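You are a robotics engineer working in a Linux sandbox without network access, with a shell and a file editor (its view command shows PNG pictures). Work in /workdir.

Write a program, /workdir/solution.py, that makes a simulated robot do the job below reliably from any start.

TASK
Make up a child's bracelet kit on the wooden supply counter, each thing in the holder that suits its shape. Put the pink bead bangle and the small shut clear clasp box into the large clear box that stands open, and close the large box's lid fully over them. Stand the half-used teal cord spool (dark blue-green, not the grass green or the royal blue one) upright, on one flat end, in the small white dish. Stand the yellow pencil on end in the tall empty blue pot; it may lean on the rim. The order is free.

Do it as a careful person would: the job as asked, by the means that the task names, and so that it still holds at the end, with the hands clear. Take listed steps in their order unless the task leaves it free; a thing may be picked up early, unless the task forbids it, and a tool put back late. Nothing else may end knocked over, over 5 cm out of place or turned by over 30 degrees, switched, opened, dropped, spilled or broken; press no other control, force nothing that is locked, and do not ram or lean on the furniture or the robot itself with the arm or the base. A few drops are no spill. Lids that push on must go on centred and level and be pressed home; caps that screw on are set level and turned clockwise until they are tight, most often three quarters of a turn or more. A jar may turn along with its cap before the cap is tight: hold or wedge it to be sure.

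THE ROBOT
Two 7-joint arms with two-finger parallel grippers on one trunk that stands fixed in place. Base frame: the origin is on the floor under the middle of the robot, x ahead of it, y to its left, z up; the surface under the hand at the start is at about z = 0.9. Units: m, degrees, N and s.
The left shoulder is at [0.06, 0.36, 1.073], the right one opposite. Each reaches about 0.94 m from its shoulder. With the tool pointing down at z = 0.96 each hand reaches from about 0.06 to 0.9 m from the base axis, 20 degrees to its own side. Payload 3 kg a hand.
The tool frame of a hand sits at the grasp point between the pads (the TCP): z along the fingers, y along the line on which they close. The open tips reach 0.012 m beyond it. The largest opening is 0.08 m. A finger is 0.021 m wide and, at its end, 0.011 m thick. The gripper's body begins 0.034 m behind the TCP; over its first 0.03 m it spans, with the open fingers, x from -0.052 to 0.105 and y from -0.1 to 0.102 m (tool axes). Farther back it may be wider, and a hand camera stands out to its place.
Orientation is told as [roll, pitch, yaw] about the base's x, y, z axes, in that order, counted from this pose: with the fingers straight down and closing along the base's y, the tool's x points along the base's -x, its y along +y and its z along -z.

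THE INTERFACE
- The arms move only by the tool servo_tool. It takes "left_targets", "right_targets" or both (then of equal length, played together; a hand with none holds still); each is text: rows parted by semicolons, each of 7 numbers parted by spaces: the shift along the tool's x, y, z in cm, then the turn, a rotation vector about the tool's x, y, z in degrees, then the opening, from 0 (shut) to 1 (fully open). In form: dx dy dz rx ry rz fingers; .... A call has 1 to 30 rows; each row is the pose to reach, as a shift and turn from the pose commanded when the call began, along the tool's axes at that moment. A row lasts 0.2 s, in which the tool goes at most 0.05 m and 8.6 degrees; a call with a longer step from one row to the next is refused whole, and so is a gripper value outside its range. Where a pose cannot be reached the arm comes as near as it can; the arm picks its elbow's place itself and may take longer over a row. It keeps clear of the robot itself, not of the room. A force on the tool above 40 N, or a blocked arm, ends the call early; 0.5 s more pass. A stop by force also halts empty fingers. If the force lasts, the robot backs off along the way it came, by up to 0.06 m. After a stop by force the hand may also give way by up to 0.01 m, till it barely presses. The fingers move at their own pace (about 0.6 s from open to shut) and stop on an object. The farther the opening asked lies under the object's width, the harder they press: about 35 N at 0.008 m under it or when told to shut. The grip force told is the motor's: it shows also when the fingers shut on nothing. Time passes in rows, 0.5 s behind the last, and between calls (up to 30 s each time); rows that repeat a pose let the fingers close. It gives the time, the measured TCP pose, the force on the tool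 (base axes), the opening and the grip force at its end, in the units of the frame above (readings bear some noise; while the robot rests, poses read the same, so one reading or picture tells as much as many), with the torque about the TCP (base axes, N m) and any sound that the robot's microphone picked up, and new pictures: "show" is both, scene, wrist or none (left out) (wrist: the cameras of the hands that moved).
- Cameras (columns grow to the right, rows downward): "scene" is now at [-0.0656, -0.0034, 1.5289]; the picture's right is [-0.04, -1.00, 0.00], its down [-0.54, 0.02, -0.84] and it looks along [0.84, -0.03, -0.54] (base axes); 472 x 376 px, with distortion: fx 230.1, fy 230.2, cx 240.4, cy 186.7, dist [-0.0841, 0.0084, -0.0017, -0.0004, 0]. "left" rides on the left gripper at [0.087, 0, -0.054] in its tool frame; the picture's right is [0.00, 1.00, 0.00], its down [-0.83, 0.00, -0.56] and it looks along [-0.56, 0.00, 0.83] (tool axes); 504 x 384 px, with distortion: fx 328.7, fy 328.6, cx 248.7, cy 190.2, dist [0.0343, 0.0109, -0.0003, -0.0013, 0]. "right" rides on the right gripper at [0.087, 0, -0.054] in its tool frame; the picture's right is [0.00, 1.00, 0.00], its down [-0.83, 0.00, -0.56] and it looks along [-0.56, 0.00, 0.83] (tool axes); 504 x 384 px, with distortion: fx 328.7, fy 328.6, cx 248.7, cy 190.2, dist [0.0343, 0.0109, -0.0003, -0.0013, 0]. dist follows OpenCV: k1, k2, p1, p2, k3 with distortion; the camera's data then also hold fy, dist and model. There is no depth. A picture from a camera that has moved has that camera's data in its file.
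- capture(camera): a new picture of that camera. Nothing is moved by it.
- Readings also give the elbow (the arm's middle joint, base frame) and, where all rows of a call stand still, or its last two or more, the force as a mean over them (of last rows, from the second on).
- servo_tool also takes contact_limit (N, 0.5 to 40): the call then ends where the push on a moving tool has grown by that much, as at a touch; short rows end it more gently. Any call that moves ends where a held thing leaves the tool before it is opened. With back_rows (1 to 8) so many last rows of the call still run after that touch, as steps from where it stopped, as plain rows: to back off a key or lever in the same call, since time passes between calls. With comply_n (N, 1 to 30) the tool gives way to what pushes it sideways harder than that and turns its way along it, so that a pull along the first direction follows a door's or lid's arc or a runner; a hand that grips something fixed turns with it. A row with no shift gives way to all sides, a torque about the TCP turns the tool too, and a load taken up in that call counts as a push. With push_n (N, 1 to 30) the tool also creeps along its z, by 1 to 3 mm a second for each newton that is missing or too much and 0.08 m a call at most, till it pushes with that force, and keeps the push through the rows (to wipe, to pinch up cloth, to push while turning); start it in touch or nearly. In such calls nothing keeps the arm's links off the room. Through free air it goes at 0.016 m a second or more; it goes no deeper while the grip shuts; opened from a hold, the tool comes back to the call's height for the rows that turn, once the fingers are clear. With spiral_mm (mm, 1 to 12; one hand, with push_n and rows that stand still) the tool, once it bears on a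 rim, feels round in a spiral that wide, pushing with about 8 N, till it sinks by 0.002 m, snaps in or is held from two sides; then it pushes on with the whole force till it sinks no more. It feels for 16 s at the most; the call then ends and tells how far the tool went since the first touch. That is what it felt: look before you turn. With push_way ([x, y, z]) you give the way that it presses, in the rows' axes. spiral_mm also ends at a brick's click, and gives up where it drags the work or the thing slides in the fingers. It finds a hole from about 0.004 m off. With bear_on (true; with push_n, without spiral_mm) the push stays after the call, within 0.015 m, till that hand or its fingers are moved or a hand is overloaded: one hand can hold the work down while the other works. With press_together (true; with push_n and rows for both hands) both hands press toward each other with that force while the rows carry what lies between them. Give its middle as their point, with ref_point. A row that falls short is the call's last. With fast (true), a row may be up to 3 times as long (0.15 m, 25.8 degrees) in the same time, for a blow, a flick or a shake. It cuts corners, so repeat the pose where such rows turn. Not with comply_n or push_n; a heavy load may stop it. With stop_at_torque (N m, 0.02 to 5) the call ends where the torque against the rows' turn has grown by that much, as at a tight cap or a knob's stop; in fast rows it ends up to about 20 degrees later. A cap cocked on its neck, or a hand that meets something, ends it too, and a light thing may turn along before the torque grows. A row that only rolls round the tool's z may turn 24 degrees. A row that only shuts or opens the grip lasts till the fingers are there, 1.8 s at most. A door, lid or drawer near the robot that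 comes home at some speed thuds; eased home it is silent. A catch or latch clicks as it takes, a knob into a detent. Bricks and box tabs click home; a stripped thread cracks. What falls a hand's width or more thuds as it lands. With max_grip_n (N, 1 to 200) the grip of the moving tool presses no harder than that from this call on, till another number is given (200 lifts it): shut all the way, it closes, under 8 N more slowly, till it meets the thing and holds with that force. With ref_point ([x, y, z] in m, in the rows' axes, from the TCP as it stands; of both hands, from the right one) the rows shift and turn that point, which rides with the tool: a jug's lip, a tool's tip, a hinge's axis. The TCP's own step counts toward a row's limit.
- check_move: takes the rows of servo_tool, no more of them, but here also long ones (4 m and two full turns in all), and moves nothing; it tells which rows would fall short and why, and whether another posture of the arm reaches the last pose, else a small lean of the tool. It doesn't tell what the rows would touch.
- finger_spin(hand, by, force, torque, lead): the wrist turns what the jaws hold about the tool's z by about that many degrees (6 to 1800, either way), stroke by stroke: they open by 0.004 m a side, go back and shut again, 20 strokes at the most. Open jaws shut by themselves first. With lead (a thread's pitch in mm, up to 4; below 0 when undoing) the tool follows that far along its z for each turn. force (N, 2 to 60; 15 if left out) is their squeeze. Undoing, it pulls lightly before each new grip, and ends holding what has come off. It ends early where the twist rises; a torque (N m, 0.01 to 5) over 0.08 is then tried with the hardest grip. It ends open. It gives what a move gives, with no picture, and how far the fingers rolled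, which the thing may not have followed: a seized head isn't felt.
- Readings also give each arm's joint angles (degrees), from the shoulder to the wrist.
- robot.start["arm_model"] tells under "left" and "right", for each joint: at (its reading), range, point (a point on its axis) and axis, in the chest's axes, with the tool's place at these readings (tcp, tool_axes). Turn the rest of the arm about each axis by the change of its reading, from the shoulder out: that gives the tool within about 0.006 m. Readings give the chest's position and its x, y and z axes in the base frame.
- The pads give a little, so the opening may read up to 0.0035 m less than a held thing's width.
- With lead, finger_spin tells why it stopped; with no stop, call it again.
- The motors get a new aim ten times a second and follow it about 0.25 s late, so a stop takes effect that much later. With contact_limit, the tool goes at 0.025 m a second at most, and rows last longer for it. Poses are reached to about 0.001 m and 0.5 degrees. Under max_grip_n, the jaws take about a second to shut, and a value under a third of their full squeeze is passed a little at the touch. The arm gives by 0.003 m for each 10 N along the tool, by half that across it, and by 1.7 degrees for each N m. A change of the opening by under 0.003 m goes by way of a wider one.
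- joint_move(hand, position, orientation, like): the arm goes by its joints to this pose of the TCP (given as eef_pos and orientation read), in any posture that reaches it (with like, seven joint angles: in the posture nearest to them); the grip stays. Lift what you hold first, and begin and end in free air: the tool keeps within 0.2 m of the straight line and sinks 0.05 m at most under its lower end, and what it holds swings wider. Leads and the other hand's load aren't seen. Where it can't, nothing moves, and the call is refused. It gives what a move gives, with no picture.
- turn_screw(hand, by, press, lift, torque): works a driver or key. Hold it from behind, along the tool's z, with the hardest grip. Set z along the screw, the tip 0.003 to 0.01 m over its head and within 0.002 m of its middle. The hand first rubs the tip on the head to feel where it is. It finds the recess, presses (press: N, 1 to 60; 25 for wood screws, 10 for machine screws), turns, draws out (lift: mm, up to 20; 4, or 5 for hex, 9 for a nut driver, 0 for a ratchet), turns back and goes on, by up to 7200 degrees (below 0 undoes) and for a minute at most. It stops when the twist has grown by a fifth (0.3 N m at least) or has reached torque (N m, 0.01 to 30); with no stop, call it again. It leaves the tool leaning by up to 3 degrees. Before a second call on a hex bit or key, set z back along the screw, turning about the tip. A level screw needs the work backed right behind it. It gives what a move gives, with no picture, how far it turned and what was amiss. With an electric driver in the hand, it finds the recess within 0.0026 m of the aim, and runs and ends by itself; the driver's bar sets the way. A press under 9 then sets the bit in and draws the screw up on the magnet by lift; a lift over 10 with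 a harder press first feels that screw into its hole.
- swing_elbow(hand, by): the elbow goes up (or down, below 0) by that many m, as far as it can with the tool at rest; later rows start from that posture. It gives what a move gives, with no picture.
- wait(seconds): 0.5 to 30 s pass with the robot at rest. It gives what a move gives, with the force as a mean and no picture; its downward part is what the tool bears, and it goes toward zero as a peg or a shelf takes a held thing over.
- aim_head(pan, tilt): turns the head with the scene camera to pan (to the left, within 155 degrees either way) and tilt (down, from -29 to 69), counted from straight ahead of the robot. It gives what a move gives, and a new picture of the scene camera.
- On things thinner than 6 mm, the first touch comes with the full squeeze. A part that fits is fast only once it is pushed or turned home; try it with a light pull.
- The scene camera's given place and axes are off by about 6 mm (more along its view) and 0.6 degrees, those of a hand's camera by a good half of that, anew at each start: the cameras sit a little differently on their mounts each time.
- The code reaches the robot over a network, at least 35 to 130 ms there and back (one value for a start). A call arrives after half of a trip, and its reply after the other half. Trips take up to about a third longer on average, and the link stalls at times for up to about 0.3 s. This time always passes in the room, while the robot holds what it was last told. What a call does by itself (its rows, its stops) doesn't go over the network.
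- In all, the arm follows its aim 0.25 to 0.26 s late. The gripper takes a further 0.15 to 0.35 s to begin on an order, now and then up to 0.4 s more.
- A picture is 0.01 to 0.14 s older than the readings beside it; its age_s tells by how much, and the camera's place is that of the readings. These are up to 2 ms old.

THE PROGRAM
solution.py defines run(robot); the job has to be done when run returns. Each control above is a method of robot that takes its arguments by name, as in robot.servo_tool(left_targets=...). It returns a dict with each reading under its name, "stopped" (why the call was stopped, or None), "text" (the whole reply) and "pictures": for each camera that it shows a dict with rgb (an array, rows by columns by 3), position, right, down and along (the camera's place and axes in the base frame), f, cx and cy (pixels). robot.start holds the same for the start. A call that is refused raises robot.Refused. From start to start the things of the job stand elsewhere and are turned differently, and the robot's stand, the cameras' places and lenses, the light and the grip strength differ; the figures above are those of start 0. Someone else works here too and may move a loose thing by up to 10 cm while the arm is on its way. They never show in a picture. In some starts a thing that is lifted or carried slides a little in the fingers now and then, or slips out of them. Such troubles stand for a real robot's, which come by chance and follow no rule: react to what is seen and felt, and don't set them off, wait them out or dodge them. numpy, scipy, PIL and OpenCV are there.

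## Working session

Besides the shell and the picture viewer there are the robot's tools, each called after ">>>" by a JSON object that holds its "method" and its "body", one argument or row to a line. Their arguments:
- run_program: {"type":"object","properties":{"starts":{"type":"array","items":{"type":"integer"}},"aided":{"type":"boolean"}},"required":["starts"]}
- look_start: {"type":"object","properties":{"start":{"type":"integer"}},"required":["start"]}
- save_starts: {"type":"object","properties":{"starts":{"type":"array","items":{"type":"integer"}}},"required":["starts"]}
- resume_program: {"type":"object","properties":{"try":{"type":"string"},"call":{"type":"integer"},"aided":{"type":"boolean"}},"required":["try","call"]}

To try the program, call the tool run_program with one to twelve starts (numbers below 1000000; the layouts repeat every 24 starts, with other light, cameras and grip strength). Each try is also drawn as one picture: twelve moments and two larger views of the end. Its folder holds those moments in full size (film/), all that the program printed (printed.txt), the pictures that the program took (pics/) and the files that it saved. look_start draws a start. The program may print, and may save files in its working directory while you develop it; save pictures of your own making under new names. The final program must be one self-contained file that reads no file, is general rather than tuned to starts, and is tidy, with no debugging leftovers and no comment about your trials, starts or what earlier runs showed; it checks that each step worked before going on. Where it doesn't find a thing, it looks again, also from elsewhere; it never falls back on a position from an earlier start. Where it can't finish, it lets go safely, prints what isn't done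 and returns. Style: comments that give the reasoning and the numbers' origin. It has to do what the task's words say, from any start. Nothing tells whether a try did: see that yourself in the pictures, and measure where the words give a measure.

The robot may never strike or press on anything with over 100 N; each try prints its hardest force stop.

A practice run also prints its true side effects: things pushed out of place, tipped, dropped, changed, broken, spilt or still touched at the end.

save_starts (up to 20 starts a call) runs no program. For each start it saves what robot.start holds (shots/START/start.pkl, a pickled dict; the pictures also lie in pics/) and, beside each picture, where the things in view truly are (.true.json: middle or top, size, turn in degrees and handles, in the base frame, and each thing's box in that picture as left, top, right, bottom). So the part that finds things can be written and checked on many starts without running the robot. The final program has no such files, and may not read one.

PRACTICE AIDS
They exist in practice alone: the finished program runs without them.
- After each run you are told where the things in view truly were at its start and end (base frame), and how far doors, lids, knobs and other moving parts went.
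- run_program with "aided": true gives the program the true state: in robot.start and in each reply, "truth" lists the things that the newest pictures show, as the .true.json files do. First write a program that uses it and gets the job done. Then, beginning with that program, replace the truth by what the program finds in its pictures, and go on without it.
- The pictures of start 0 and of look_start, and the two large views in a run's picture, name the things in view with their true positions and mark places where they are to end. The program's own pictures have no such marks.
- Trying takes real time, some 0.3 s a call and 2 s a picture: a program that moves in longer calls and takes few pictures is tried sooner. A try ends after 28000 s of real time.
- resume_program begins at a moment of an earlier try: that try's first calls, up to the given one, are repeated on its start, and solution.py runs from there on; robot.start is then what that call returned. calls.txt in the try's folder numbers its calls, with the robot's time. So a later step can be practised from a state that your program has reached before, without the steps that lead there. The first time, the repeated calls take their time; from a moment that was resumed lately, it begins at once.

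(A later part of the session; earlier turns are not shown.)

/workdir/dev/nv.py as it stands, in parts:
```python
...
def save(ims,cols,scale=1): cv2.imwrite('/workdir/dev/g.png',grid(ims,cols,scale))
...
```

```bash
cd /workdir && cmp solution.py old/clean_050.py && awk 'length>125' solution.py | wc -l; grep -n "truth\|pickle\|open(" solution.py; diff old/clean_043.py solution.py | grep "^[<>]" | cut -c1-130
```

```text
0
>     def hides(self, view, name, least=0.5):
>         """Whether a view shows too little of a thing's last place to tell if it is there."""
>         return rate([view], SHAPES[name], self.at[name])[1] < least
> 
<         there = rate([view], SHAPES["pot"], last)[1] < 0.6 or self.track([view], "pot")
>         there = self.hides(view, "pot", 0.6) or self.track([view], "pot")
>         # These reach past a tall neighbour, but bring the wrist low: they are the last resort.
>         for pitch, cost in ((-50, 4), (-58, 5)):
>             yield grip(cost, (0, 0, SPOOL_H - 0.002), 0, pitch, 2 * SPOOL_R, OPENING, 20)
<         for back, slant, side in itertools.product((0.06, 0.045), (0, 12, 24), (1, -1)):
<             yield grip((24 - 2 * slant) / 30 + 20 * (0.06 - back), (-back, 0, tip_height(slant)),
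>         # Slanted by over 24 degrees, the hand clears a close neighbour, but only the pads' corners hold.
>         slants = ((24, 0), (12, 0.8), (0, 1.6), (34, 3), (44, 4))
>         for back, (slant, cost), side in itertools.product((0.06, 0.045), slants, (1, -1)):
>             yield grip(cost + 20 * (0.06 - back), (-back, 0, tip_height(slant)),
>         run_up = plan.start[:3] - plan.pose[:3]
<             if not self.look(arm, name):
>             there = self.look(arm, name)
>             # What cannot be made out from so close by may still show from where the hand came.
>             if not there and distance < 0.03:
>                 there = arm.move([shifted(pose, run_up)], stride=0.02) and self.look(arm, name)
>             if not there:
<         arm.move([shifted(pose, plan.start[:3] - plan.pose[:3])], stride=0.02)
>         self.planner.failed.append(pose)
>         arm.move([shifted(pose, run_up)], stride=0.02)
<         self.planner.failed.append(pose)
<             there = aside or self.sight.track([self.sight.view(shot)], holder)
>             view = self.sight.view(shot)
>             # Under a steeply pitched hand the spool hides the dish; the landing is felt for, and seen after.
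>             there = aside or (name == "spool" and self.sight.hides(view, holder)) or self.sight.track([view], holder)
>         stops = 0
<             if not plan:
>             # If three stops on the way have not helped, it is the holder that cannot be reached.
>             if not plan or (plan.aside and stops == 3):
>                 stops += plan.aside
```

>>> {"method": "run_program", "body": {
  "starts": [72001,72002,72003,72004,72005,72006,72007,72008,72009,72010,72011,72012]
}}

```text
start 72001: the program ran to its end; ended at 393 s after 155 calls; force stops 0; side effects: none; picture: runs/051_start72001/film.png
truly, at the start (base frame, m): bead bangle middle [0.605, -0.344, 0.904], turned -52.0 degrees; card box middle [0.854, -0.135, 0.918], turned 95.0 degrees; clasp box middle [0.578, -0.201, 0.904], turned 149.0 degrees; card box lid middle [0.786, -0.141, 0.991], turned to 100.1 degrees (shut 0.0, open 170.0); half-used cord spool middle [0.567, -0.052, 0.923], turned -147.0 degrees; sorting dish middle [0.727, -0.117, 0.916], turned -3.0 degrees; pencil middle [0.496, 0.208, 0.904], turned 73.0 degrees; spare tool pot middle [0.689, 0.266, 0.955], turned -5.0 degrees; spray bottle trigger middle [0.864, -0.304, 1.125], turned to -0.0 degrees (shut 0.0, open 20.0); clasp box lid middle [0.578, -0.201, 0.912], turned to -0.0 degrees (shut 0.0, open 170.0); lobster clasp middle [0.552, -0.199, 0.903], turned 134.0 degrees; lobster clasp middle [0.558, -0.189, 0.903], turned -40.0 degrees
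truly, at the end (base frame, m): bead bangle middle [0.869, -0.169, 0.914], turned 81.0 degrees; card box middle [0.854, -0.135, 0.918], turned 95.0 degrees; card box lid middle [0.854, -0.135, 0.939], turned to 0.3 degrees (shut 0.0, open 170.0); half-used cord spool middle [0.727, -0.116, 0.927], turned -153.0 degrees; sorting dish middle [0.727, -0.117, 0.916], turned -3.0 degrees; pencil middle [0.643, 0.263, 0.988], turned 2.0 degrees; spare tool pot middle [0.689, 0.266, 0.955], turned -5.0 degrees
truly, parts that move: card box lid turns from 0 (shut) to 170 (open) degrees: 100.1 at the start, 0.3 to 127.2 on the way, 0.3 at the end; spray bottle trigger turns from 0 (shut) to 20 (open) degrees: -0 at the start, -0 to -0 on the way, -0 at the end; clasp box lid turns from 0 (shut) to 170 (open) degrees: -0 at the start, -0 to -0 on the way, -0 at the end; top supply unit drawer slides from 0 (shut) to 475 (open) mm: 0 at the start, 0 to 0 on the way, 0 at the end; second supply unit drawer slides from 0 (shut) to 475 (open) mm: 0 at the start, 0 to 0 on the way, 0 at the end
The bangle slipped out of the fingers.
The bangle slipped out of the fingers.
The kit is made up.

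start 72002: the program ran to its end; ended at 345 s after 133 calls; force stops 0; side effects: none; picture: runs/051_start72002/film.png
truly, at the start (base frame, m): bead bangle middle [0.717, -0.194, 0.904], turned -27.0 degrees; card box middle [0.538, -0.014, 0.918], turned 25.0 degrees; clasp box middle [0.648, -0.389, 0.904], turned 61.0 degrees; card box lid middle [0.509, 0.048, 0.991], turned to 100.1 degrees (shut 0.0, open 170.0); half-used cord spool middle [0.684, 0.063, 0.923], turned -96.0 degrees; sorting dish middle [0.791, -0.07, 0.916], turned 114.0 degrees; pencil middle [0.467, 0.198, 0.904], turned 75.0 degrees; spare tool pot middle [0.668, 0.25, 0.955], turned 115.0 degrees; clasp box lid middle [0.648, -0.389, 0.912], turned to -0.0 degrees (shut 0.0, open 170.0); lobster clasp middle [0.65, -0.363, 0.903], turned 47.0 degrees; lobster clasp middle [0.659, -0.369, 0.903], turned -127.0 degrees; lobster clasp middle [0.669, -0.373, 0.903], turned 69.0 degrees; bead jar lid middle [0.8, 0.16, 0.994], turned -90.0 degrees; spray bottle middle [0.82, -0.39, 1.035], turned -80.0 degrees
truly, at the end (base frame, m): bead bangle middle [0.514, -0.035, 0.906], turned -7.0 degrees; card box middle [0.539, -0.014, 0.918], turned 25.0 degrees; clasp box middle [0.583, -0.003, 0.906], turned 115.0 degrees; card box lid middle [0.539, -0.014, 0.939], turned to -0.0 degrees (shut 0.0, open 170.0); half-used cord spool middle [0.792, -0.071, 0.927], turned -97.0 degrees; sorting dish middle [0.791, -0.07, 0.916], turned 114.0 degrees; pencil middle [0.624, 0.251, 0.986], turned -9.0 degrees; spare tool pot middle [0.668, 0.25, 0.955], turned 114.0 degrees
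truly, parts that move: card box lid turns from 0 (shut) to 170 (open) degrees: 100.1 at the start, -0 to 100.2 on the way, -0 at the end; clasp box lid turns from 0 (shut) to 170 (open) degrees: -0 at the start, -0 to -0 on the way, -0 at the end; spray bottle trigger turns from 0 (shut) to 20 (open) degrees: -0 at the start, -0 to -0 on the way, -0 at the end; top supply unit drawer slides from 0 (shut) to 475 (open) mm: 0 at the start, 0 to 0 on the way, 0 at the end; second supply unit drawer slides from 0 (shut) to 475 (open) mm: 0 at the start, 0 to 0 on the way, 0 at the end; dial turns from 0 (shut) to 355 (open) degrees: 0 at the start, 0 to 0 on the way, 0 at the end
The kit is made up.

start 72003: the program ran to its end; ended at 334 s after 134 calls; force stops 0; side effects: none; picture: runs/051_start72003/film.png
truly, at the start (base frame, m): bead bangle middle [0.542, -0.359, 0.904], turned -104.0 degrees; card box middle [0.763, -0.093, 0.918], turned -49.0 degrees; clasp box middle [0.654, -0.352, 0.904], turned 125.0 degrees; card box lid middle [0.815, -0.049, 0.991], turned to 100.1 degrees (shut 0.0, open 170.0); half-used cord spool middle [0.506, -0.014, 0.923], turned -84.0 degrees; sorting dish middle [0.783, 0.087, 0.916], turned -131.0 degrees; pencil middle [0.521, 0.131, 0.904], turned -133.0 degrees; spare tool pot middle [0.547, 0.325, 0.955], turned -96.0 degrees; bead jar lid middle [0.85, 0.21, 0.994], turned -90.0 degrees; bead jar middle [0.85, 0.21, 0.949], turned -90.0 degrees; clasp box lid middle [0.654, -0.352, 0.912], turned to -0.0 degrees (shut 0.0, open 170.0); bead tub middle [0.875, 0.325, 0.92], turned -90.0 degrees
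truly, at the end (base frame, m): bead bangle middle [0.734, -0.075, 0.906], turned -138.0 degrees; card box middle [0.762, -0.093, 0.918], turned -49.0 degrees; clasp box middle [0.785, -0.134, 0.906], turned -140.0 degrees; card box lid middle [0.762, -0.093, 0.939], turned to -0.0 degrees (shut 0.0, open 170.0); half-used cord spool middle [0.782, 0.089, 0.927], turned -93.0 degrees; sorting dish middle [0.783, 0.087, 0.916], turned -131.0 degrees; pencil middle [0.502, 0.334, 0.987], turned 161.0 degrees; spare tool pot middle [0.547, 0.325, 0.955], turned -96.0 degrees
truly, parts that move: card box lid turns from 0 (shut) to 170 (open) degrees: 100.1 at the start, -0 to 100.2 on the way, -0 at the end; clasp box lid turns from 0 (shut) to 170 (open) degrees: -0 at the start, -0 to -0 on the way, -0 at the end; spray bottle trigger turns from 0 (shut) to 20 (open) degrees: -0 at the start, -0 to -0 on the way, -0 at the end; top supply unit drawer slides from 0 (shut) to 475 (open) mm: 0 at the start, 0 to 0 on the way, 0 at the end; supply cupboard door turns from 0 (shut) to 108 (open) degrees: 0 at the start, 0 to 0 on the way, 0 at the end; second supply unit drawer slides from 0 (shut) to 475 (open) mm: 0 at the start, 0 to 0 on the way, 0 at the end
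The kit is made up.

start 72004: the program ran to its end; ended at 411 s after 143 calls; force stops 0; side effects: none; picture: runs/051_start72004/film.png
truly, at the start (base frame, m): bead bangle middle [0.458, -0.31, 0.904], turned -70.0 degrees; card box middle [0.678, -0.002, 0.918], turned 162.0 degrees; clasp box middle [0.666, -0.162, 0.904], turned -53.0 degrees; card box lid middle [0.656, -0.067, 0.991], turned to 100.1 degrees (shut 0.0, open 170.0); half-used cord spool middle [0.658, 0.325, 0.923], turned 98.0 degrees; sorting dish middle [0.686, 0.205, 0.916], turned -173.0 degrees; pencil middle [0.509, 0.04, 0.904], turned -102.0 degrees; spare tool pot middle [0.5, 0.333, 0.955], turned 19.0 degrees; spray bottle trigger middle [0.814, -0.304, 1.125], turned to -0.0 degrees (shut 0.0, open 20.0); clasp box lid middle [0.665, -0.162, 0.912], turned to -0.0 degrees (shut 0.0, open 170.0); lobster clasp middle [0.671, -0.189, 0.903], turned -43.0 degrees; lobster clasp middle [0.68, -0.181, 0.903], turned 119.0 degrees; bead jar lid middle [0.8, 0.21, 0.994], turned -90.0 degrees; spray bottle middle [0.82, -0.34, 1.035], turned -80.0 degrees
truly, at the end (base frame, m): bead bangle middle [0.652, 0.017, 0.906], turned -114.0 degrees; card box middle [0.678, -0.002, 0.918], turned 162.0 degrees; clasp box middle [0.724, -0.007, 0.906], turned 72.0 degrees; card box lid middle [0.678, -0.002, 0.939], turned to -0.0 degrees (shut 0.0, open 170.0); half-used cord spool middle [0.685, 0.206, 0.927], turned 117.0 degrees; sorting dish middle [0.686, 0.205, 0.916], turned -173.0 degrees; pencil middle [0.533, 0.301, 0.988], turned -46.0 degrees; spare tool pot middle [0.5, 0.333, 0.955], turned 19.0 degrees; microfibre cloth middle [0.557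, -0.582, 0.903]
truly, parts that move: card box lid turns from 0 (shut) to 170 (open) degrees: 100.1 at the start, -0 to 100.2 on the way, -0 at the end; spray bottle trigger turns from 0 (shut) to 20 (open) degrees: -0 at the start, -0 to -0 on the way, -0 at the end; clasp box lid turns from 0 (shut) to 170 (open) degrees: -0 at the start, -0 to -0 on the way, -0 at the end; top supply unit drawer slides from 0 (shut) to 475 (open) mm: 0 at the start, 0 to 0 on the way, 0 at the end; second supply unit drawer slides from 0 (shut) to 475 (open) mm: 0 at the start, 0 to 0 on the way, 0 at the end
The kit is made up.

start 72005: the program ran to its end; ended at 417 s after 166 calls; force stops 0; side effects: none; picture: runs/051_start72005/film.png
truly, at the start (base frame, m): bead bangle middle [0.539, -0.188, 0.904], turned -5.0 degrees; card box middle [0.739, -0.062, 0.918], turned -57.0 degrees; clasp box middle [0.655, -0.246, 0.904], turned 99.0 degrees; card box lid middle [0.797, -0.025, 0.991], turned to 100.1 degrees (shut 0.0, open 170.0); half-used cord spool middle [0.776, 0.086, 0.923], turned 173.0 degrees; sorting dish middle [0.65, 0.109, 0.916], turned 86.0 degrees; pencil middle [0.585, 0.21, 0.904], turned 13.0 degrees; spare tool pot middle [0.673, 0.332, 0.955], turned 129.0 degrees; spray bottle trigger middle [0.864, -0.254, 1.125], turned to -0.0 degrees (shut 0.0, open 20.0); bead jar lid middle [0.85, 0.26, 0.994], turned -90.0 degrees; clasp box lid middle [0.655, -0.246, 0.912], turned to -0.0 degrees (shut 0.0, open 170.0); lobster clasp middle [0.64, -0.224, 0.903], turned 84.0 degrees; lobster clasp middle [0.652, -0.223, 0.903], turned -90.0 degrees; lobster clasp middle [0.662, -0.221, 0.903], turned 107.0 degrees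; spray bottle middle [0.87, -0.29, 1.035], turned -80.0 degrees; bead jar middle [0.85, 0.26, 0.949], turned -90.0 degrees
truly, at the end (base frame, m): bead bangle middle [0.712, -0.042, 0.906], turned 1.0 degrees; card box middle [0.738, -0.062, 0.918], turned -57.0 degrees; clasp box middle [0.755, -0.107, 0.906], turned 33.0 degrees; card box lid middle [0.739, -0.062, 0.939], turned to -0.0 degrees (shut 0.0, open 170.0); half-used cord spool middle [0.651, 0.108, 0.927], turned 170.0 degrees; sorting dish middle [0.65, 0.109, 0.916], turned 86.0 degrees; pencil middle [0.626, 0.333, 0.988], turned 1.0 degrees; spare tool pot middle [0.673, 0.332, 0.955], turned 129.0 degrees
truly, parts that move: card box lid turns from 0 (shut) to 170 (open) degrees: 100.1 at the start, -0 to 100.2 on the way, -0 at the end; spray bottle trigger turns from 0 (shut) to 20 (open) degrees: -0 at the start, -0 to -0 on the way, -0 at the end; clasp box lid turns from 0 (shut) to 170 (open) degrees: -0 at the start, -0 to -0 on the way, -0 at the end; top supply unit drawer slides from 0 (shut) to 475 (open) mm: 0 at the start, 0 to 0 on the way, 0 at the end; second supply unit drawer slides from 0 (shut) to 475 (open) mm: 0 at the start, 0 to 0 on the way, 0 at the end; dial turns from 0 (shut) to 355 (open) degrees: 0 at the start, 0 to 0 on the way, 0 at the end
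The pencil slipped out of the fingers.
The kit is made up.

start 72006: the program ran to its end; ended at 356 s after 140 calls; force stops 1, the hardest at 40 N; side effects: none; picture: runs/051_start72006/film.png
truly, at the start (base frame, m): bead bangle middle [0.712, -0.344, 0.904], turned -178.0 degrees; card box middle [0.728, -0.022, 0.918], turned -179.0 degrees; clasp box middle [0.592, -0.345, 0.904], turned -164.0 degrees; card box lid middle [0.729, -0.091, 0.991], turned to 100.1 degrees (shut 0.0, open 170.0); half-used cord spool middle [0.691, 0.172, 0.923], turned 61.0 degrees; sorting dish middle [0.862, 0.078, 0.916], turned -96.0 degrees; pencil middle [0.572, 0.141, 0.904], turned 134.0 degrees; spare tool pot middle [0.745, 0.299, 0.955], turned -168.0 degrees; lobster clasp middle [0.566, -0.341, 0.903], turned -156.0 degrees; clasp box lid middle [0.592, -0.345, 0.912], turned to -0.0 degrees (shut 0.0, open 170.0); lobster clasp middle [0.569, -0.351, 0.903], turned 7.0 degrees; lobster clasp middle [0.572, -0.362, 0.903], turned -177.0 degrees; bead jar lid middle [0.9, 0.21, 0.994], turned -90.0 degrees
truly, at the end (base frame, m): bead bangle middle [0.697, -0.013, 0.906], turned 104.0 degrees; card box middle [0.728, -0.022, 0.918], turned -179.0 degrees; clasp box middle [0.774, -0.016, 0.906], turned 91.0 degrees; card box lid middle [0.728, -0.022, 0.939], turned to -0.0 degrees (shut 0.0, open 170.0); half-used cord spool middle [0.861, 0.077, 0.927], turned 28.0 degrees; sorting dish middle [0.862, 0.078, 0.916], turned -96.0 degrees; pencil middle [0.698, 0.298, 0.988], turned -179.0 degrees; spare tool pot middle [0.745, 0.299, 0.955], turned -168.0 degrees
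truly, parts that move: card box lid turns from 0 (shut) to 170 (open) degrees: 100.1 at the start, -0 to 100.2 on the way, -0 at the end; clasp box lid turns from 0 (shut) to 170 (open) degrees: -0 at the start, -0 to -0 on the way, -0 at the end; spray bottle trigger turns from 0 (shut) to 20 (open) degrees: -0 at the start, -0 to -0 on the way, -0 at the end; top supply unit drawer slides from 0 (shut) to 475 (open) mm: 0 at the start, 0 to 0 on the way, 0 at the end; second supply unit drawer slides from 0 (shut) to 475 (open) mm: 0 at the start, 0 to 0 on the way, 0 at the end
The kit is made up.

start 72007: the program ran to its end; ended at 325 s after 134 calls; force stops 0; side effects: none; picture: runs/051_start72007/film.png
truly, at the start (base frame, m): bead bangle middle [0.542, -0.417, 0.904], turned -81.0 degrees; card box middle [0.54, -0.148, 0.918], turned -66.0 degrees; clasp box middle [0.639, -0.415, 0.904], turned -112.0 degrees; card box lid middle [0.602, -0.12, 0.991], turned to 100.1 degrees (shut 0.0, open 170.0); half-used cord spool middle [0.772, -0.09, 0.923], turned 112.0 degrees; sorting dish middle [0.799, 0.093, 0.916], turned -124.0 degrees; pencil middle [0.511, 0.142, 0.904], turned 34.0 degrees; spare tool pot middle [0.595, 0.311, 0.955], turned -103.0 degrees; spray bottle trigger middle [0.814, -0.304, 1.125], turned to -0.0 degrees (shut 0.0, open 20.0); clasp box lid middle [0.639, -0.415, 0.912], turned to -0.0 degrees (shut 0.0, open 170.0); lobster clasp middle [0.62, -0.433, 0.903], turned -104.0 degrees; lobster clasp middle [0.63, -0.436, 0.903], turned 58.0 degrees; bead jar lid middle [0.8, 0.21, 0.994], turned -90.0 degrees
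truly, at the end (base frame, m): bead bangle middle [0.517, -0.123, 0.906], turned -86.0 degrees; card box middle [0.54, -0.148, 0.918], turned -66.0 degrees; clasp box middle [0.551, -0.195, 0.906], turned -156.0 degrees; card box lid middle [0.54, -0.148, 0.939], turned to -0.0 degrees (shut 0.0, open 170.0); half-used cord spool middle [0.801, 0.095, 0.927], turned 174.0 degrees; sorting dish middle [0.799, 0.093, 0.916], turned -124.0 degrees; pencil middle [0.549, 0.314, 0.987], turned 2.0 degrees; spare tool pot middle [0.595, 0.311, 0.955], turned -103.0 degrees; microfibre cloth middle [0.557, -0.582, 0.903]
truly, parts that move: card box lid turns from 0 (shut) to 170 (open) degrees: 100.1 at the start, -0 to 100.2 on the way, -0 at the end; spray bottle trigger turns from 0 (shut) to 20 (open) degrees: -0 at the start, -0 to -0 on the way, -0 at the end; clasp box lid turns from 0 (shut) to 170 (open) degrees: -0 at the start, -0 to -0 on the way, -0 at the end; top supply unit drawer slides from 0 (shut) to 475 (open) mm: 0 at the start, 0 to 0 on the way, 0 at the end; second supply unit drawer slides from 0 (shut) to 475 (open) mm: 0 at the start, 0 to 0 on the way, 0 at the end; supply cupboard door turns from 0 (shut) to 108 (open) degrees: 0 at the start, 0 to 0 on the way, 0 at the end
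The kit is made up.

start 72008: the program ran to its end; ended at 372 s after 142 calls; force stops 0; side effects: none; picture: runs/051_start72008/film.png
truly, at the start (base frame, m): bead bangle middle [0.749, -0.382, 0.904], turned -137.0 degrees; card box middle [0.594, -0.21, 0.918], turned -5.0 degrees; clasp box middle [0.762, -0.248, 0.904], turned -8.0 degrees; card box lid middle [0.6, -0.142, 0.991], turned to 100.1 degrees (shut 0.0, open 170.0); half-used cord spool middle [0.613, -0.028, 0.923], turned 46.0 degrees; sorting dish middle [0.867, -0.069, 0.916], turned -136.0 degrees; pencil middle [0.528, 0.191, 0.904], turned 133.0 degrees; spare tool pot middle [0.696, 0.159, 0.955], turned 136.0 degrees; spray bottle trigger middle [0.864, -0.304, 1.125], turned to -0.0 degrees (shut 0.0, open 20.0); microfibre cloth middle [0.607, -0.582, 0.903]
truly, at the end (base frame, m): bead bangle middle [0.563, -0.216, 0.906], turned -67.0 degrees; card box middle [0.594, -0.21, 0.918], turned -5.0 degrees; clasp box middle [0.639, -0.222, 0.906], turned 85.0 degrees; card box lid middle [0.594, -0.21, 0.939], turned to -0.0 degrees (shut 0.0, open 170.0); half-used cord spool middle [0.866, -0.071, 0.927], turned 90.0 degrees; sorting dish middle [0.867, -0.069, 0.916], turned -136.0 degrees; pencil middle [0.65, 0.158, 0.988], turned 178.0 degrees; spare tool pot middle [0.696, 0.159, 0.955], turned 136.0 degrees
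truly, parts that move: card box lid turns from 0 (shut) to 170 (open) degrees: 100.1 at the start, -0 to 100.2 on the way, -0 at the end; spray bottle trigger turns from 0 (shut) to 20 (open) degrees: -0 at the start, -0 to -0 on the way, -0 at the end; clasp box lid turns from 0 (shut) to 170 (open) degrees: -0 at the start, -0 to -0 on the way, -0 at the end; top supply unit drawer slides from 0 (shut) to 475 (open) mm: 0 at the start, 0 to 0 on the way, 0 at the end; second supply unit drawer slides from 0 (shut) to 475 (open) mm: 0 at the start, 0 to 0 on the way, 0 at the end
The kit is made up.

start 72009: the program ran to its end; ended at 462 s after 172 calls; force stops 0; side effects: none; picture: runs/051_start72009/film.png
truly, at the start (base frame, m): bead bangle middle [0.558, -0.269, 0.904], turned 37.0 degrees; card box middle [0.738, -0.321, 0.918], turned 92.0 degrees; clasp box middle [0.894, -0.575, 0.904], turned -81.0 degrees; card box lid middle [0.67, -0.323, 0.991], turned to 100.1 degrees (shut 0.0, open 170.0); half-used cord spool middle [0.717, -0.002, 0.923], turned 66.0 degrees; sorting dish middle [0.927, -0.184, 0.916], turned 178.0 degrees; pencil middle [0.569, 0.13, 0.904], turned 89.0 degrees; spare tool pot middle [0.685, 0.203, 0.955], turned -72.0 degrees
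truly, at the end (base frame, m): bead bangle middle [0.748, -0.351, 0.906], turned -151.0 degrees; card box middle [0.738, -0.321, 0.918], turned 92.0 degrees; clasp box middle [0.749, -0.274, 0.906], turned -178.0 degrees; card box lid middle [0.738, -0.321, 0.939], turned to -0.0 degrees (shut 0.0, open 170.0); half-used cord spool middle [0.927, -0.184, 0.927], turned 55.0 degrees; sorting dish middle [0.927, -0.184, 0.916], turned 178.0 degrees; pencil middle [0.639, 0.201, 0.987], turned 0.0 degrees; spare tool pot middle [0.685, 0.203, 0.955], turned -72.0 degrees
truly, parts that move: card box lid turns from 0 (shut) to 170 (open) degrees: 100.1 at the start, -0 to 100.2 on the way, -0 at the end; spray bottle trigger turns from 0 (shut) to 20 (open) degrees: -0 at the start, -0 to -0 on the way, -0 at the end; clasp box lid turns from 0 (shut) to 170 (open) degrees: -0 at the start, -0 to 0.2 on the way, -0 at the end; top supply unit drawer slides from 0 (shut) to 475 (open) mm: 0 at the start, 0 to 0 on the way, 0 at the end; second supply unit drawer slides from 0 (shut) to 475 (open) mm: 0 at the start, 0 to 0 on the way, 0 at the end; supply cupboard door turns from 0 (shut) to 108 (open) degrees: 0 at the start, 0 to 0 on the way, 0 at the end
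The kit is made up.

start 72010: the program ran to its end; ended at 434 s after 178 calls; force stops 0; side effects: none; picture: runs/051_start72010/film.png
truly, at the start (base frame, m): bead bangle middle [0.526, -0.398, 0.904], turned 33.0 degrees; card box middle [0.624, -0.214, 0.918], turned 29.0 degrees; clasp box middle [0.756, -0.405, 0.904], turned -96.0 degrees; card box lid middle [0.59, -0.154, 0.991], turned to 100.1 degrees (shut 0.0, open 170.0); half-used cord spool middle [0.699, 0.143, 0.923], turned -73.0 degrees; sorting dish middle [0.797, 0.029, 0.916], turned 91.0 degrees; pencil middle [0.53, 0.157, 0.904], turned 83.0 degrees; spare tool pot middle [0.651, 0.291, 0.955], turned -173.0 degrees; spray bottle trigger middle [0.864, -0.304, 1.125], turned to -0.0 degrees (shut 0.0, open 20.0)
truly, at the end (base frame, m): bead bangle middle [0.603, -0.243, 0.906], turned 45.0 degrees; card box middle [0.624, -0.214, 0.918], turned 29.0 degrees; clasp box middle [0.668, -0.196, 0.906], turned -60.0 degrees; card box lid middle [0.624, -0.214, 0.939], turned to -0.0 degrees (shut 0.0, open 170.0); half-used cord spool middle [0.797, 0.029, 0.927], turned -85.0 degrees; sorting dish middle [0.796, 0.03, 0.916], turned 91.0 degrees; pencil middle [0.605, 0.288, 0.988], turned 0.0 degrees; spare tool pot middle [0.651, 0.291, 0.955], turned -173.0 degrees
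truly, parts that move: card box lid turns from 0 (shut) to 170 (open) degrees: 100.1 at the start, -0 to 100.2 on the way, -0 at the end; spray bottle trigger turns from 0 (shut) to 20 (open) degrees: -0 at the start, -0 to -0 on the way, -0 at the end; clasp box lid turns from 0 (shut) to 170 (open) degrees: -0 at the start, -0 to -0 on the way, -0 at the end; top supply unit drawer slides from 0 (shut) to 475 (open) mm: 0 at the start, 0 to 0 on the way, 0 at the end; supply cupboard door turns from 0 (shut) to 108 (open) degrees: 0 at the start, 0 to 0 on the way, 0 at the end; second supply unit drawer slides from 0 (shut) to 475 (open) mm: 0 at the start, 0 to 0 on the way, 0 at the end; dial turns from 0 (shut) to 355 (open) degrees: 0 at the start, 0 to 0 on the way, 0 at the end
The pencil slipped out of the fingers.
The pencil slipped out of the fingers.
The pencil slipped out of the fingers.
The kit is made up.

start 72011: the program ran to its end; ended at 427 s after 178 calls; force stops 0; side effects: none; picture: runs/051_start72011/film.png
truly, at the start (base frame, m): bead bangle middle [0.677, -0.34, 0.904], turned -106.0 degrees; card box middle [0.799, -0.134, 0.918], turned -89.0 degrees; clasp box middle [0.694, -0.214, 0.904], turned -60.0 degrees; card box lid middle [0.867, -0.133, 0.991], turned to 100.1 degrees (shut 0.0, open 170.0); half-used cord spool middle [0.613, 0.091, 0.923], turned -95.0 degrees; sorting dish middle [0.856, 0.054, 0.916], turned 179.0 degrees; pencil middle [0.541, 0.228, 0.904], turned 83.0 degrees; spare tool pot middle [0.688, 0.236, 0.955], turned -9.0 degrees; spray bottle trigger middle [0.914, -0.304, 1.125], turned to -0.0 degrees (shut 0.0, open 20.0); clasp box lid middle [0.693, -0.214, 0.912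], turned to -0.0 degrees (shut 0.0, open 170.0); lobster clasp middle [0.696, -0.24, 0.903], turned -53.0 degrees; lobster clasp middle [0.716, -0.229, 0.903], turned -75.0 degrees
truly, at the end (base frame, m): bead bangle middle [0.784, -0.174, 0.906], turned -104.0 degrees; card box middle [0.799, -0.134, 0.918], turned -89.0 degrees; clasp box middle [0.79, -0.086, 0.906], turned 0.0 degrees; card box lid middle [0.799, -0.134, 0.939], turned to -0.0 degrees (shut 0.0, open 170.0); half-used cord spool middle [0.855, 0.053, 0.927], turned -128.0 degrees; sorting dish middle [0.856, 0.054, 0.916], turned 179.0 degrees; pencil middle [0.643, 0.244, 0.987], turned -19.0 degrees; spare tool pot middle [0.688, 0.236, 0.955], turned -9.0 degrees
truly, parts that move: card box lid turns from 0 (shut) to 170 (open) degrees: 100.1 at the start, -0 to 100.2 on the way, -0 at the end; spray bottle trigger turns from 0 (shut) to 20 (open) degrees: -0 at the start, -0 to -0 on the way, -0 at the end; clasp box lid turns from 0 (shut) to 170 (open) degrees: -0 at the start, -0 to -0 on the way, -0 at the end; top supply unit drawer slides from 0 (shut) to 475 (open) mm: 0 at the start, 0 to 0 on the way, 0 at the end; second supply unit drawer slides from 0 (shut) to 475 (open) mm: 0 at the start, 0 to 0 on the way, 0 at the end
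The bangle slipped out of the fingers.
The kit is made up.

start 72012: the program ran to its end; ended at 357 s after 138 calls; force stops 0; side effects: none; picture: runs/051_start72012/film.png
truly, at the start (base frame, m): bead bangle middle [0.53, -0.414, 0.904], turned 134.0 degrees; card box middle [0.808, -0.19, 0.918], turned -12.0 degrees; clasp box middle [0.56, -0.123, 0.904], turned -89.0 degrees; card box lid middle [0.823, -0.122, 0.991], turned to 100.1 degrees (shut 0.0, open 170.0); half-used cord spool middle [0.447, 0.132, 0.923], turned -57.0 degrees; sorting dish middle [0.73, 0.042, 0.916], turned 18.0 degrees; pencil middle [0.527, 0.156, 0.904], turned -75.0 degrees; spare tool pot middle [0.656, 0.182, 0.955], turned 79.0 degrees; bead jar lid middle [0.8, 0.21, 0.994], turned -90.0 degrees; spray bottle trigger middle [0.814, -0.304, 1.125], turned to -0.0 degrees (shut 0.0, open 20.0); bead jar middle [0.8, 0.21, 0.949], turned -90.0 degrees; clasp box lid middle [0.559, -0.123, 0.912], turned to -0.0 degrees (shut 0.0, open 170.0); lobster clasp middle [0.56, -0.147, 0.903], turned 84.0 degrees; lobster clasp middle [0.549, -0.147, 0.903], turned -81.0 degrees; lobster clasp middle [0.572, -0.146, 0.903], turned -104.0 degrees; spray bottle middle [0.82, -0.34, 1.035], turned -80.0 degrees
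truly, at the end (base frame, m): bead bangle middle [0.776, -0.193, 0.906], turned 99.0 degrees; card box middle [0.809, -0.19, 0.918], turned -12.0 degrees; clasp box middle [0.852, -0.211, 0.906], turned -110.0 degrees; card box lid middle [0.809, -0.189, 0.939], turned to -0.0 degrees (shut 0.0, open 170.0); half-used cord spool middle [0.728, 0.041, 0.927], turned -60.0 degrees; sorting dish middle [0.73, 0.042, 0.916], turned 18.0 degrees; pencil middle [0.609, 0.181, 0.987], turned 1.0 degrees; spare tool pot middle [0.656, 0.182, 0.955], turned 79.0 degrees; microfibre cloth middle [0.557, -0.582, 0.903]
truly, parts that move: card box lid turns from 0 (shut) to 170 (open) degrees: 100.1 at the start, -0 to 100.5 on the way, -0 at the end; spray bottle trigger turns from 0 (shut) to 20 (open) degrees: -0 at the start, -0 to -0 on the way, -0 at the end; clasp box lid turns from 0 (shut) to 170 (open) degrees: -0 at the start, -0 to -0 on the way, -0 at the end; top supply unit drawer slides from 0 (shut) to 475 (open) mm: 0 at the start, 0 to 0 on the way, 0 at the end; second supply unit drawer slides from 0 (shut) to 475 (open) mm: 0 at the start, 0 to 0 on the way, 0 at the end
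The kit is made up.
```

```bash
cd /workdir; cmp solution.py old/clean_050.py && echo same; ls runs | tail -20; ls runs/051_start72001 runs/051_start72001/pics | head -100; cat runs/051_start72006/printed.txt; grep -n -i "force\|stopp" runs/051_start72006/calls.txt | head
```

```text
same
047_start218
047_start221
047_start226
048_start5011
049_start226
049_start229
049_start232
050_start226
051_start72001
051_start72002
051_start72003
051_start72004
051_start72005
051_start72006
051_start72007
051_start72008
051_start72009
051_start72010
051_start72011
051_start72012
runs/051_start72001:
calls.txt
film
film.png
pics
printed.txt
solution.py

runs/051_start72001/pics:
000_left.json
000_left.png
000_right.json
000_right.png
000_scene.json
000_scene.png
001_scene.json
001_scene.png
004_right.json
004_right.png
007_right.json
007_right.png
009_right.json
009_right.png
012_right.json
012_right.png
015_left.json
015_left.png
018_left.json
018_left.png
020_left.json
020_left.png
023_scene.json
023_scene.png
027_right.json
027_right.png
031_right.json
031_right.png
039_right.json
039_right.png
045_right.json
045_right.png
047_right.json
047_right.png
058_right.json
058_right.png
068_right.json
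068_right.png
073_right.json
073_right.png
076_right.json
076_right.png
088_right.json
088_right.png
092_right.json
092_right.png
094_right.json
094_right.png
111_right.json
111_right.png
115_right.json
115_right.png
126_right.json
126_right.png
130_right.json
130_right.png
132_right.json
132_right.png
140_right.json
140_right.png
148_right.json
148_right.png
153_left.json
153_left.png
155_left.json
155_left.png
165_scene.json
165_scene.png
170_scene.json
170_scene.png
176_left.json
176_left.png
179_left.json
179_left.png
The kit is made up.
```

View /workdir/runs/051_start72001/film.png

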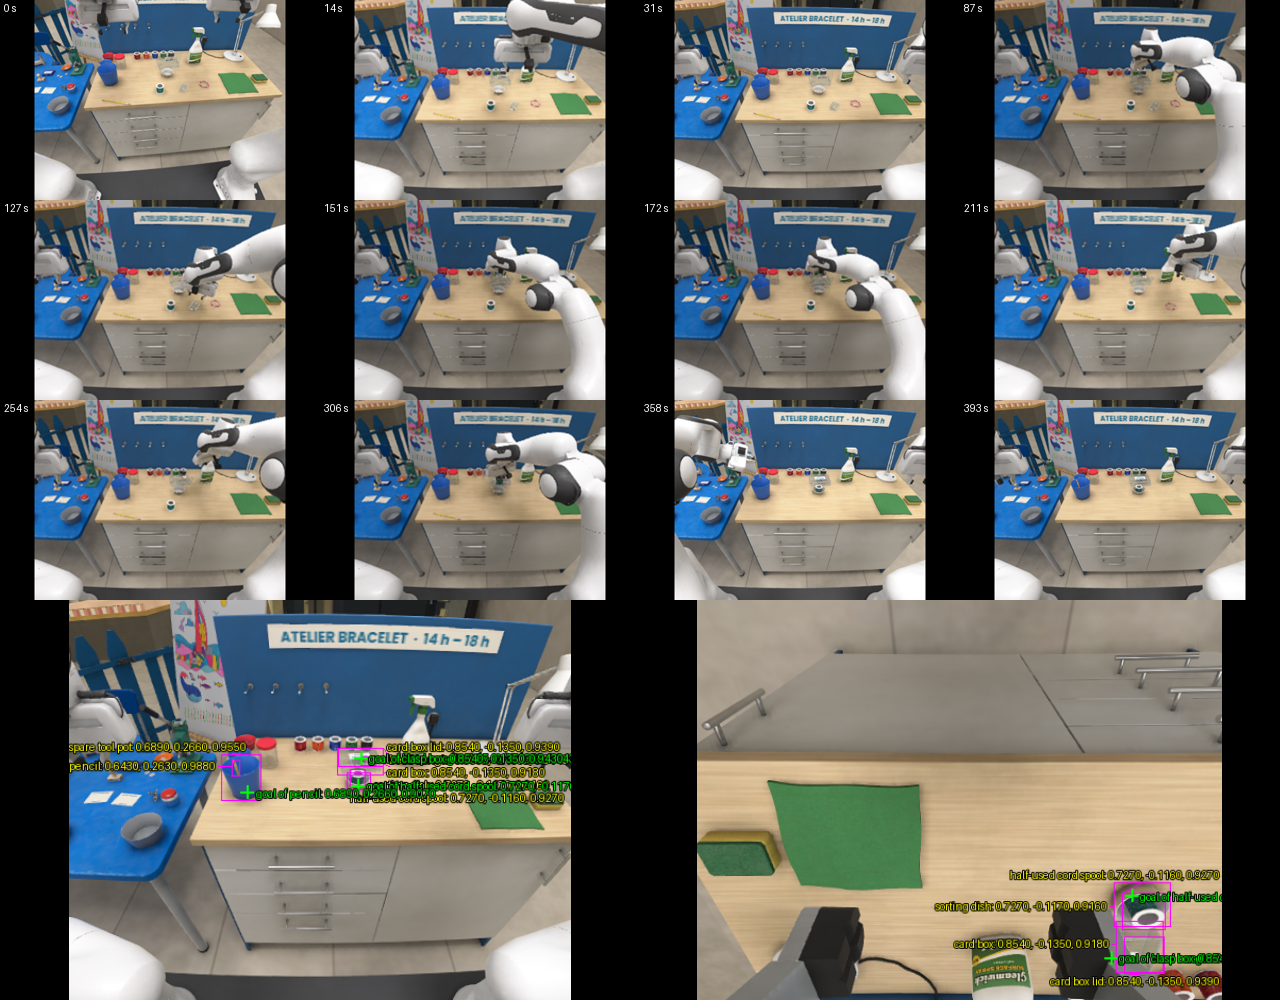

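```bash
cd /workdir; cut -c1-220 runs/051_start72006/calls.txt | head -150; cat runs/051_start72001/printed.txt
```

```text
1 1.2 s aim_head
2 3.8 s servo_tool
3 5.8 s servo_tool
4 5.9 s capture
5 8.0 s servo_tool
6 8.1 s capture
7 11.0 s servo_tool
8 11.0 s capture
9 13.4 s servo_tool
10 13.5 s capture
11 16.7 s servo_tool
12 18.5 s servo_tool
13 18.6 s capture
14 20.9 s servo_tool
15 21.0 s capture
16 23.4 s servo_tool
17 23.5 s capture
18 27.1 s servo_tool
19 29.4 s capture
20 59.5 s check_move
21 62.6 s servo_tool
22 62.7 s capture
23 64.6 s servo_tool
24 64.7 s capture
25 66.2 s servo_tool
26 70.3 s servo_tool
27 71.1 s servo_tool
28 74.7 s servo_tool
29 76.1 s servo_tool
30 78.2 s check_move
31 81.8 s servo_tool
32 85.2 s servo_tool
33 85.2 s capture
34 88.1 s check_move
35 89.0 s servo_tool
36 89.8 s servo_tool
37 96.3 s servo_tool
38 97.1 s servo_tool
39 98.7 s servo_tool
40 100.7 s servo_tool
41 100.7 s capture
42 124.9 s check_move
43 127.7 s servo_tool
44 129.6 s servo_tool
45 129.7 s capture
46 136.5 s servo_tool
47 142.9 s servo_tool
48 143.6 s servo_tool
49 145.2 s servo_tool
50 145.3 s capture
51 156.2 s check_move
52 160.2 s servo_tool
53 163.2 s servo_tool
54 163.3 s capture
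55 164.9 s servo_tool
56 165.0 s capture
57 166.2 s servo_tool
58 170.4 s servo_tool
59 171.2 s servo_tool
60 174.4 s servo_tool
61 175.8 s servo_tool
62 178.3 s check_move
63 182.1 s servo_tool
64 185.5 s servo_tool
65 185.6 s capture
66 188.4 s check_move
67 189.4 s servo_tool
68 190.2 s servo_tool
69 196.6 s servo_tool
70 197.4 s servo_tool
71 199.0 s servo_tool
72 200.9 s servo_tool
73 201.0 s capture
74 205.8 s check_move
75 210.4 s servo_tool
76 210.4 s capture
77 216.0 s servo_tool
78 221.0 s servo_tool
79 226.0 s servo_tool
80 231.2 s servo_tool
81 232.6 s servo_tool
82 232.7 s check_move
83 234.1 s servo_tool
84 234.3 s check_move
85 236.3 s servo_tool
86 236.3 s capture
87 245.1 s servo_tool
88 245.1 s check_move
89 248.2 s servo_tool
90 251.2 s servo_tool
91 251.2 s capture
92 253.5 s servo_tool
93 253.6 s capture
94 255.3 s servo_tool
95 258.9 s servo_tool
96 263.5 s servo_tool
97 264.8 s servo_tool
98 265.1 s check_move
99 267.4 s servo_tool
100 267.5 s capture
101 269.4 s check_move
102 270.4 s servo_tool
103 271.4 s servo_tool
104 278.4 s servo_tool
105 279.2 s servo_tool
106 281.0 s servo_tool
107 283.4 s servo_tool
108 283.4 s capture
109 293.6 s check_move
110 298.4 s servo_tool
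111 298.5 s capture
112 300.5 s servo_tool
113 300.5 s capture
114 301.9 s servo_tool
115 305.9 s servo_tool
116 306.7 s servo_tool
117 310.1 s servo_tool
118 311.4 s servo_tool
119 313.1 s check_move
120 316.7 s servo_tool
121 320.3 s servo_tool
122 320.3 s capture
123 321.1 s check_move
124 322.1 s servo_tool
125 328.5 s servo_tool
126 334.2 s servo_tool
127 334.3 s capture
128 335.3 s servo_tool
129 337.0 s servo_tool
130 338.6 s servo_tool
131 338.9 s check_move
132 339.8 s servo_tool
133 340.2 s check_move
134 343.2 s servo_tool
135 343.2 s capture
136 344.4 s check_move
137 347.8 s servo_tool
138 347.9 s capture
139 352.7 s servo_tool
140 355.9 s servo_tool
The bangle slipped out of the fingers.
The bangle slipped out of the fingers.
The kit is made up.
```

```bash
cd /workdir; python3 -c "
from PIL import Image
import glob
ns=['076','088','092','094','111','115','126','130','132','140','148']
ims=[Image.open(f'runs/051_start72001/pics/{n}_right.png') for n in ns]
W,H=504,384
o=Image.new('RGB',(W*4,H*3))
from PIL import ImageDraw
for i,(n,im) in enumerate(zip(ns,ims)):
    ImageDraw.Draw(im).text((4,4),n,fill=(255,255,0))
    o.paste(im,((i%4)*W,(i//4)*H))
o.save('/tmp/m72001.png')
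"; ls runs/051_start72006 runs/051_start72006/film; ls runs/051_start72006/pics | tr '\n' ' '; sed -n 140,200p runs/051_start72006/calls.txt
```

```text
runs/051_start72006:
calls.txt
film
film.png
pics
printed.txt
solution.py

runs/051_start72006/film:
00_0s.png
01_13s.png
02_29s.png
03_70s.png
04_88s.png
05_137s.png
06_156s.png
07_186s.png
08_226s.png
09_278s.png
10_320s.png
11_356s.png
000_left.json 000_left.png 000_right.json 000_right.png 000_scene.json 000_scene.png 001_scene.json 001_scene.png 004_right.json 004_right.png 007_right.json 007_right.png 009_right.json 009_right.png 012_right.json 012_right.png 016_left.json 016_left.png 018_left.json 018_left.png 020_left.json 020_left.png 023_scene.json 023_scene.png 027_right.json 027_right.png 029_right.json 029_right.png 042_right.json 042_right.png 052_right.json 052_right.png 057_right.json 057_right.png 064_right.json 064_right.png 069_right.json 069_right.png 072_right.json 072_right.png 083_right.json 083_right.png 092_right.json 092_right.png 096_right.json 096_right.png 107_right.json 107_right.png 113_left.json 113_left.png 115_left.json 115_left.png 123_left.json 123_left.png 132_left.json 132_left.png 136_left.json 136_left.png 138_left.json 138_left.png 148_scene.json 148_scene.png 153_scene.json 153_scene.png 161_left.json 161_left.png 164_left.json 164_left.png 140 355.9 s servo_tool
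```

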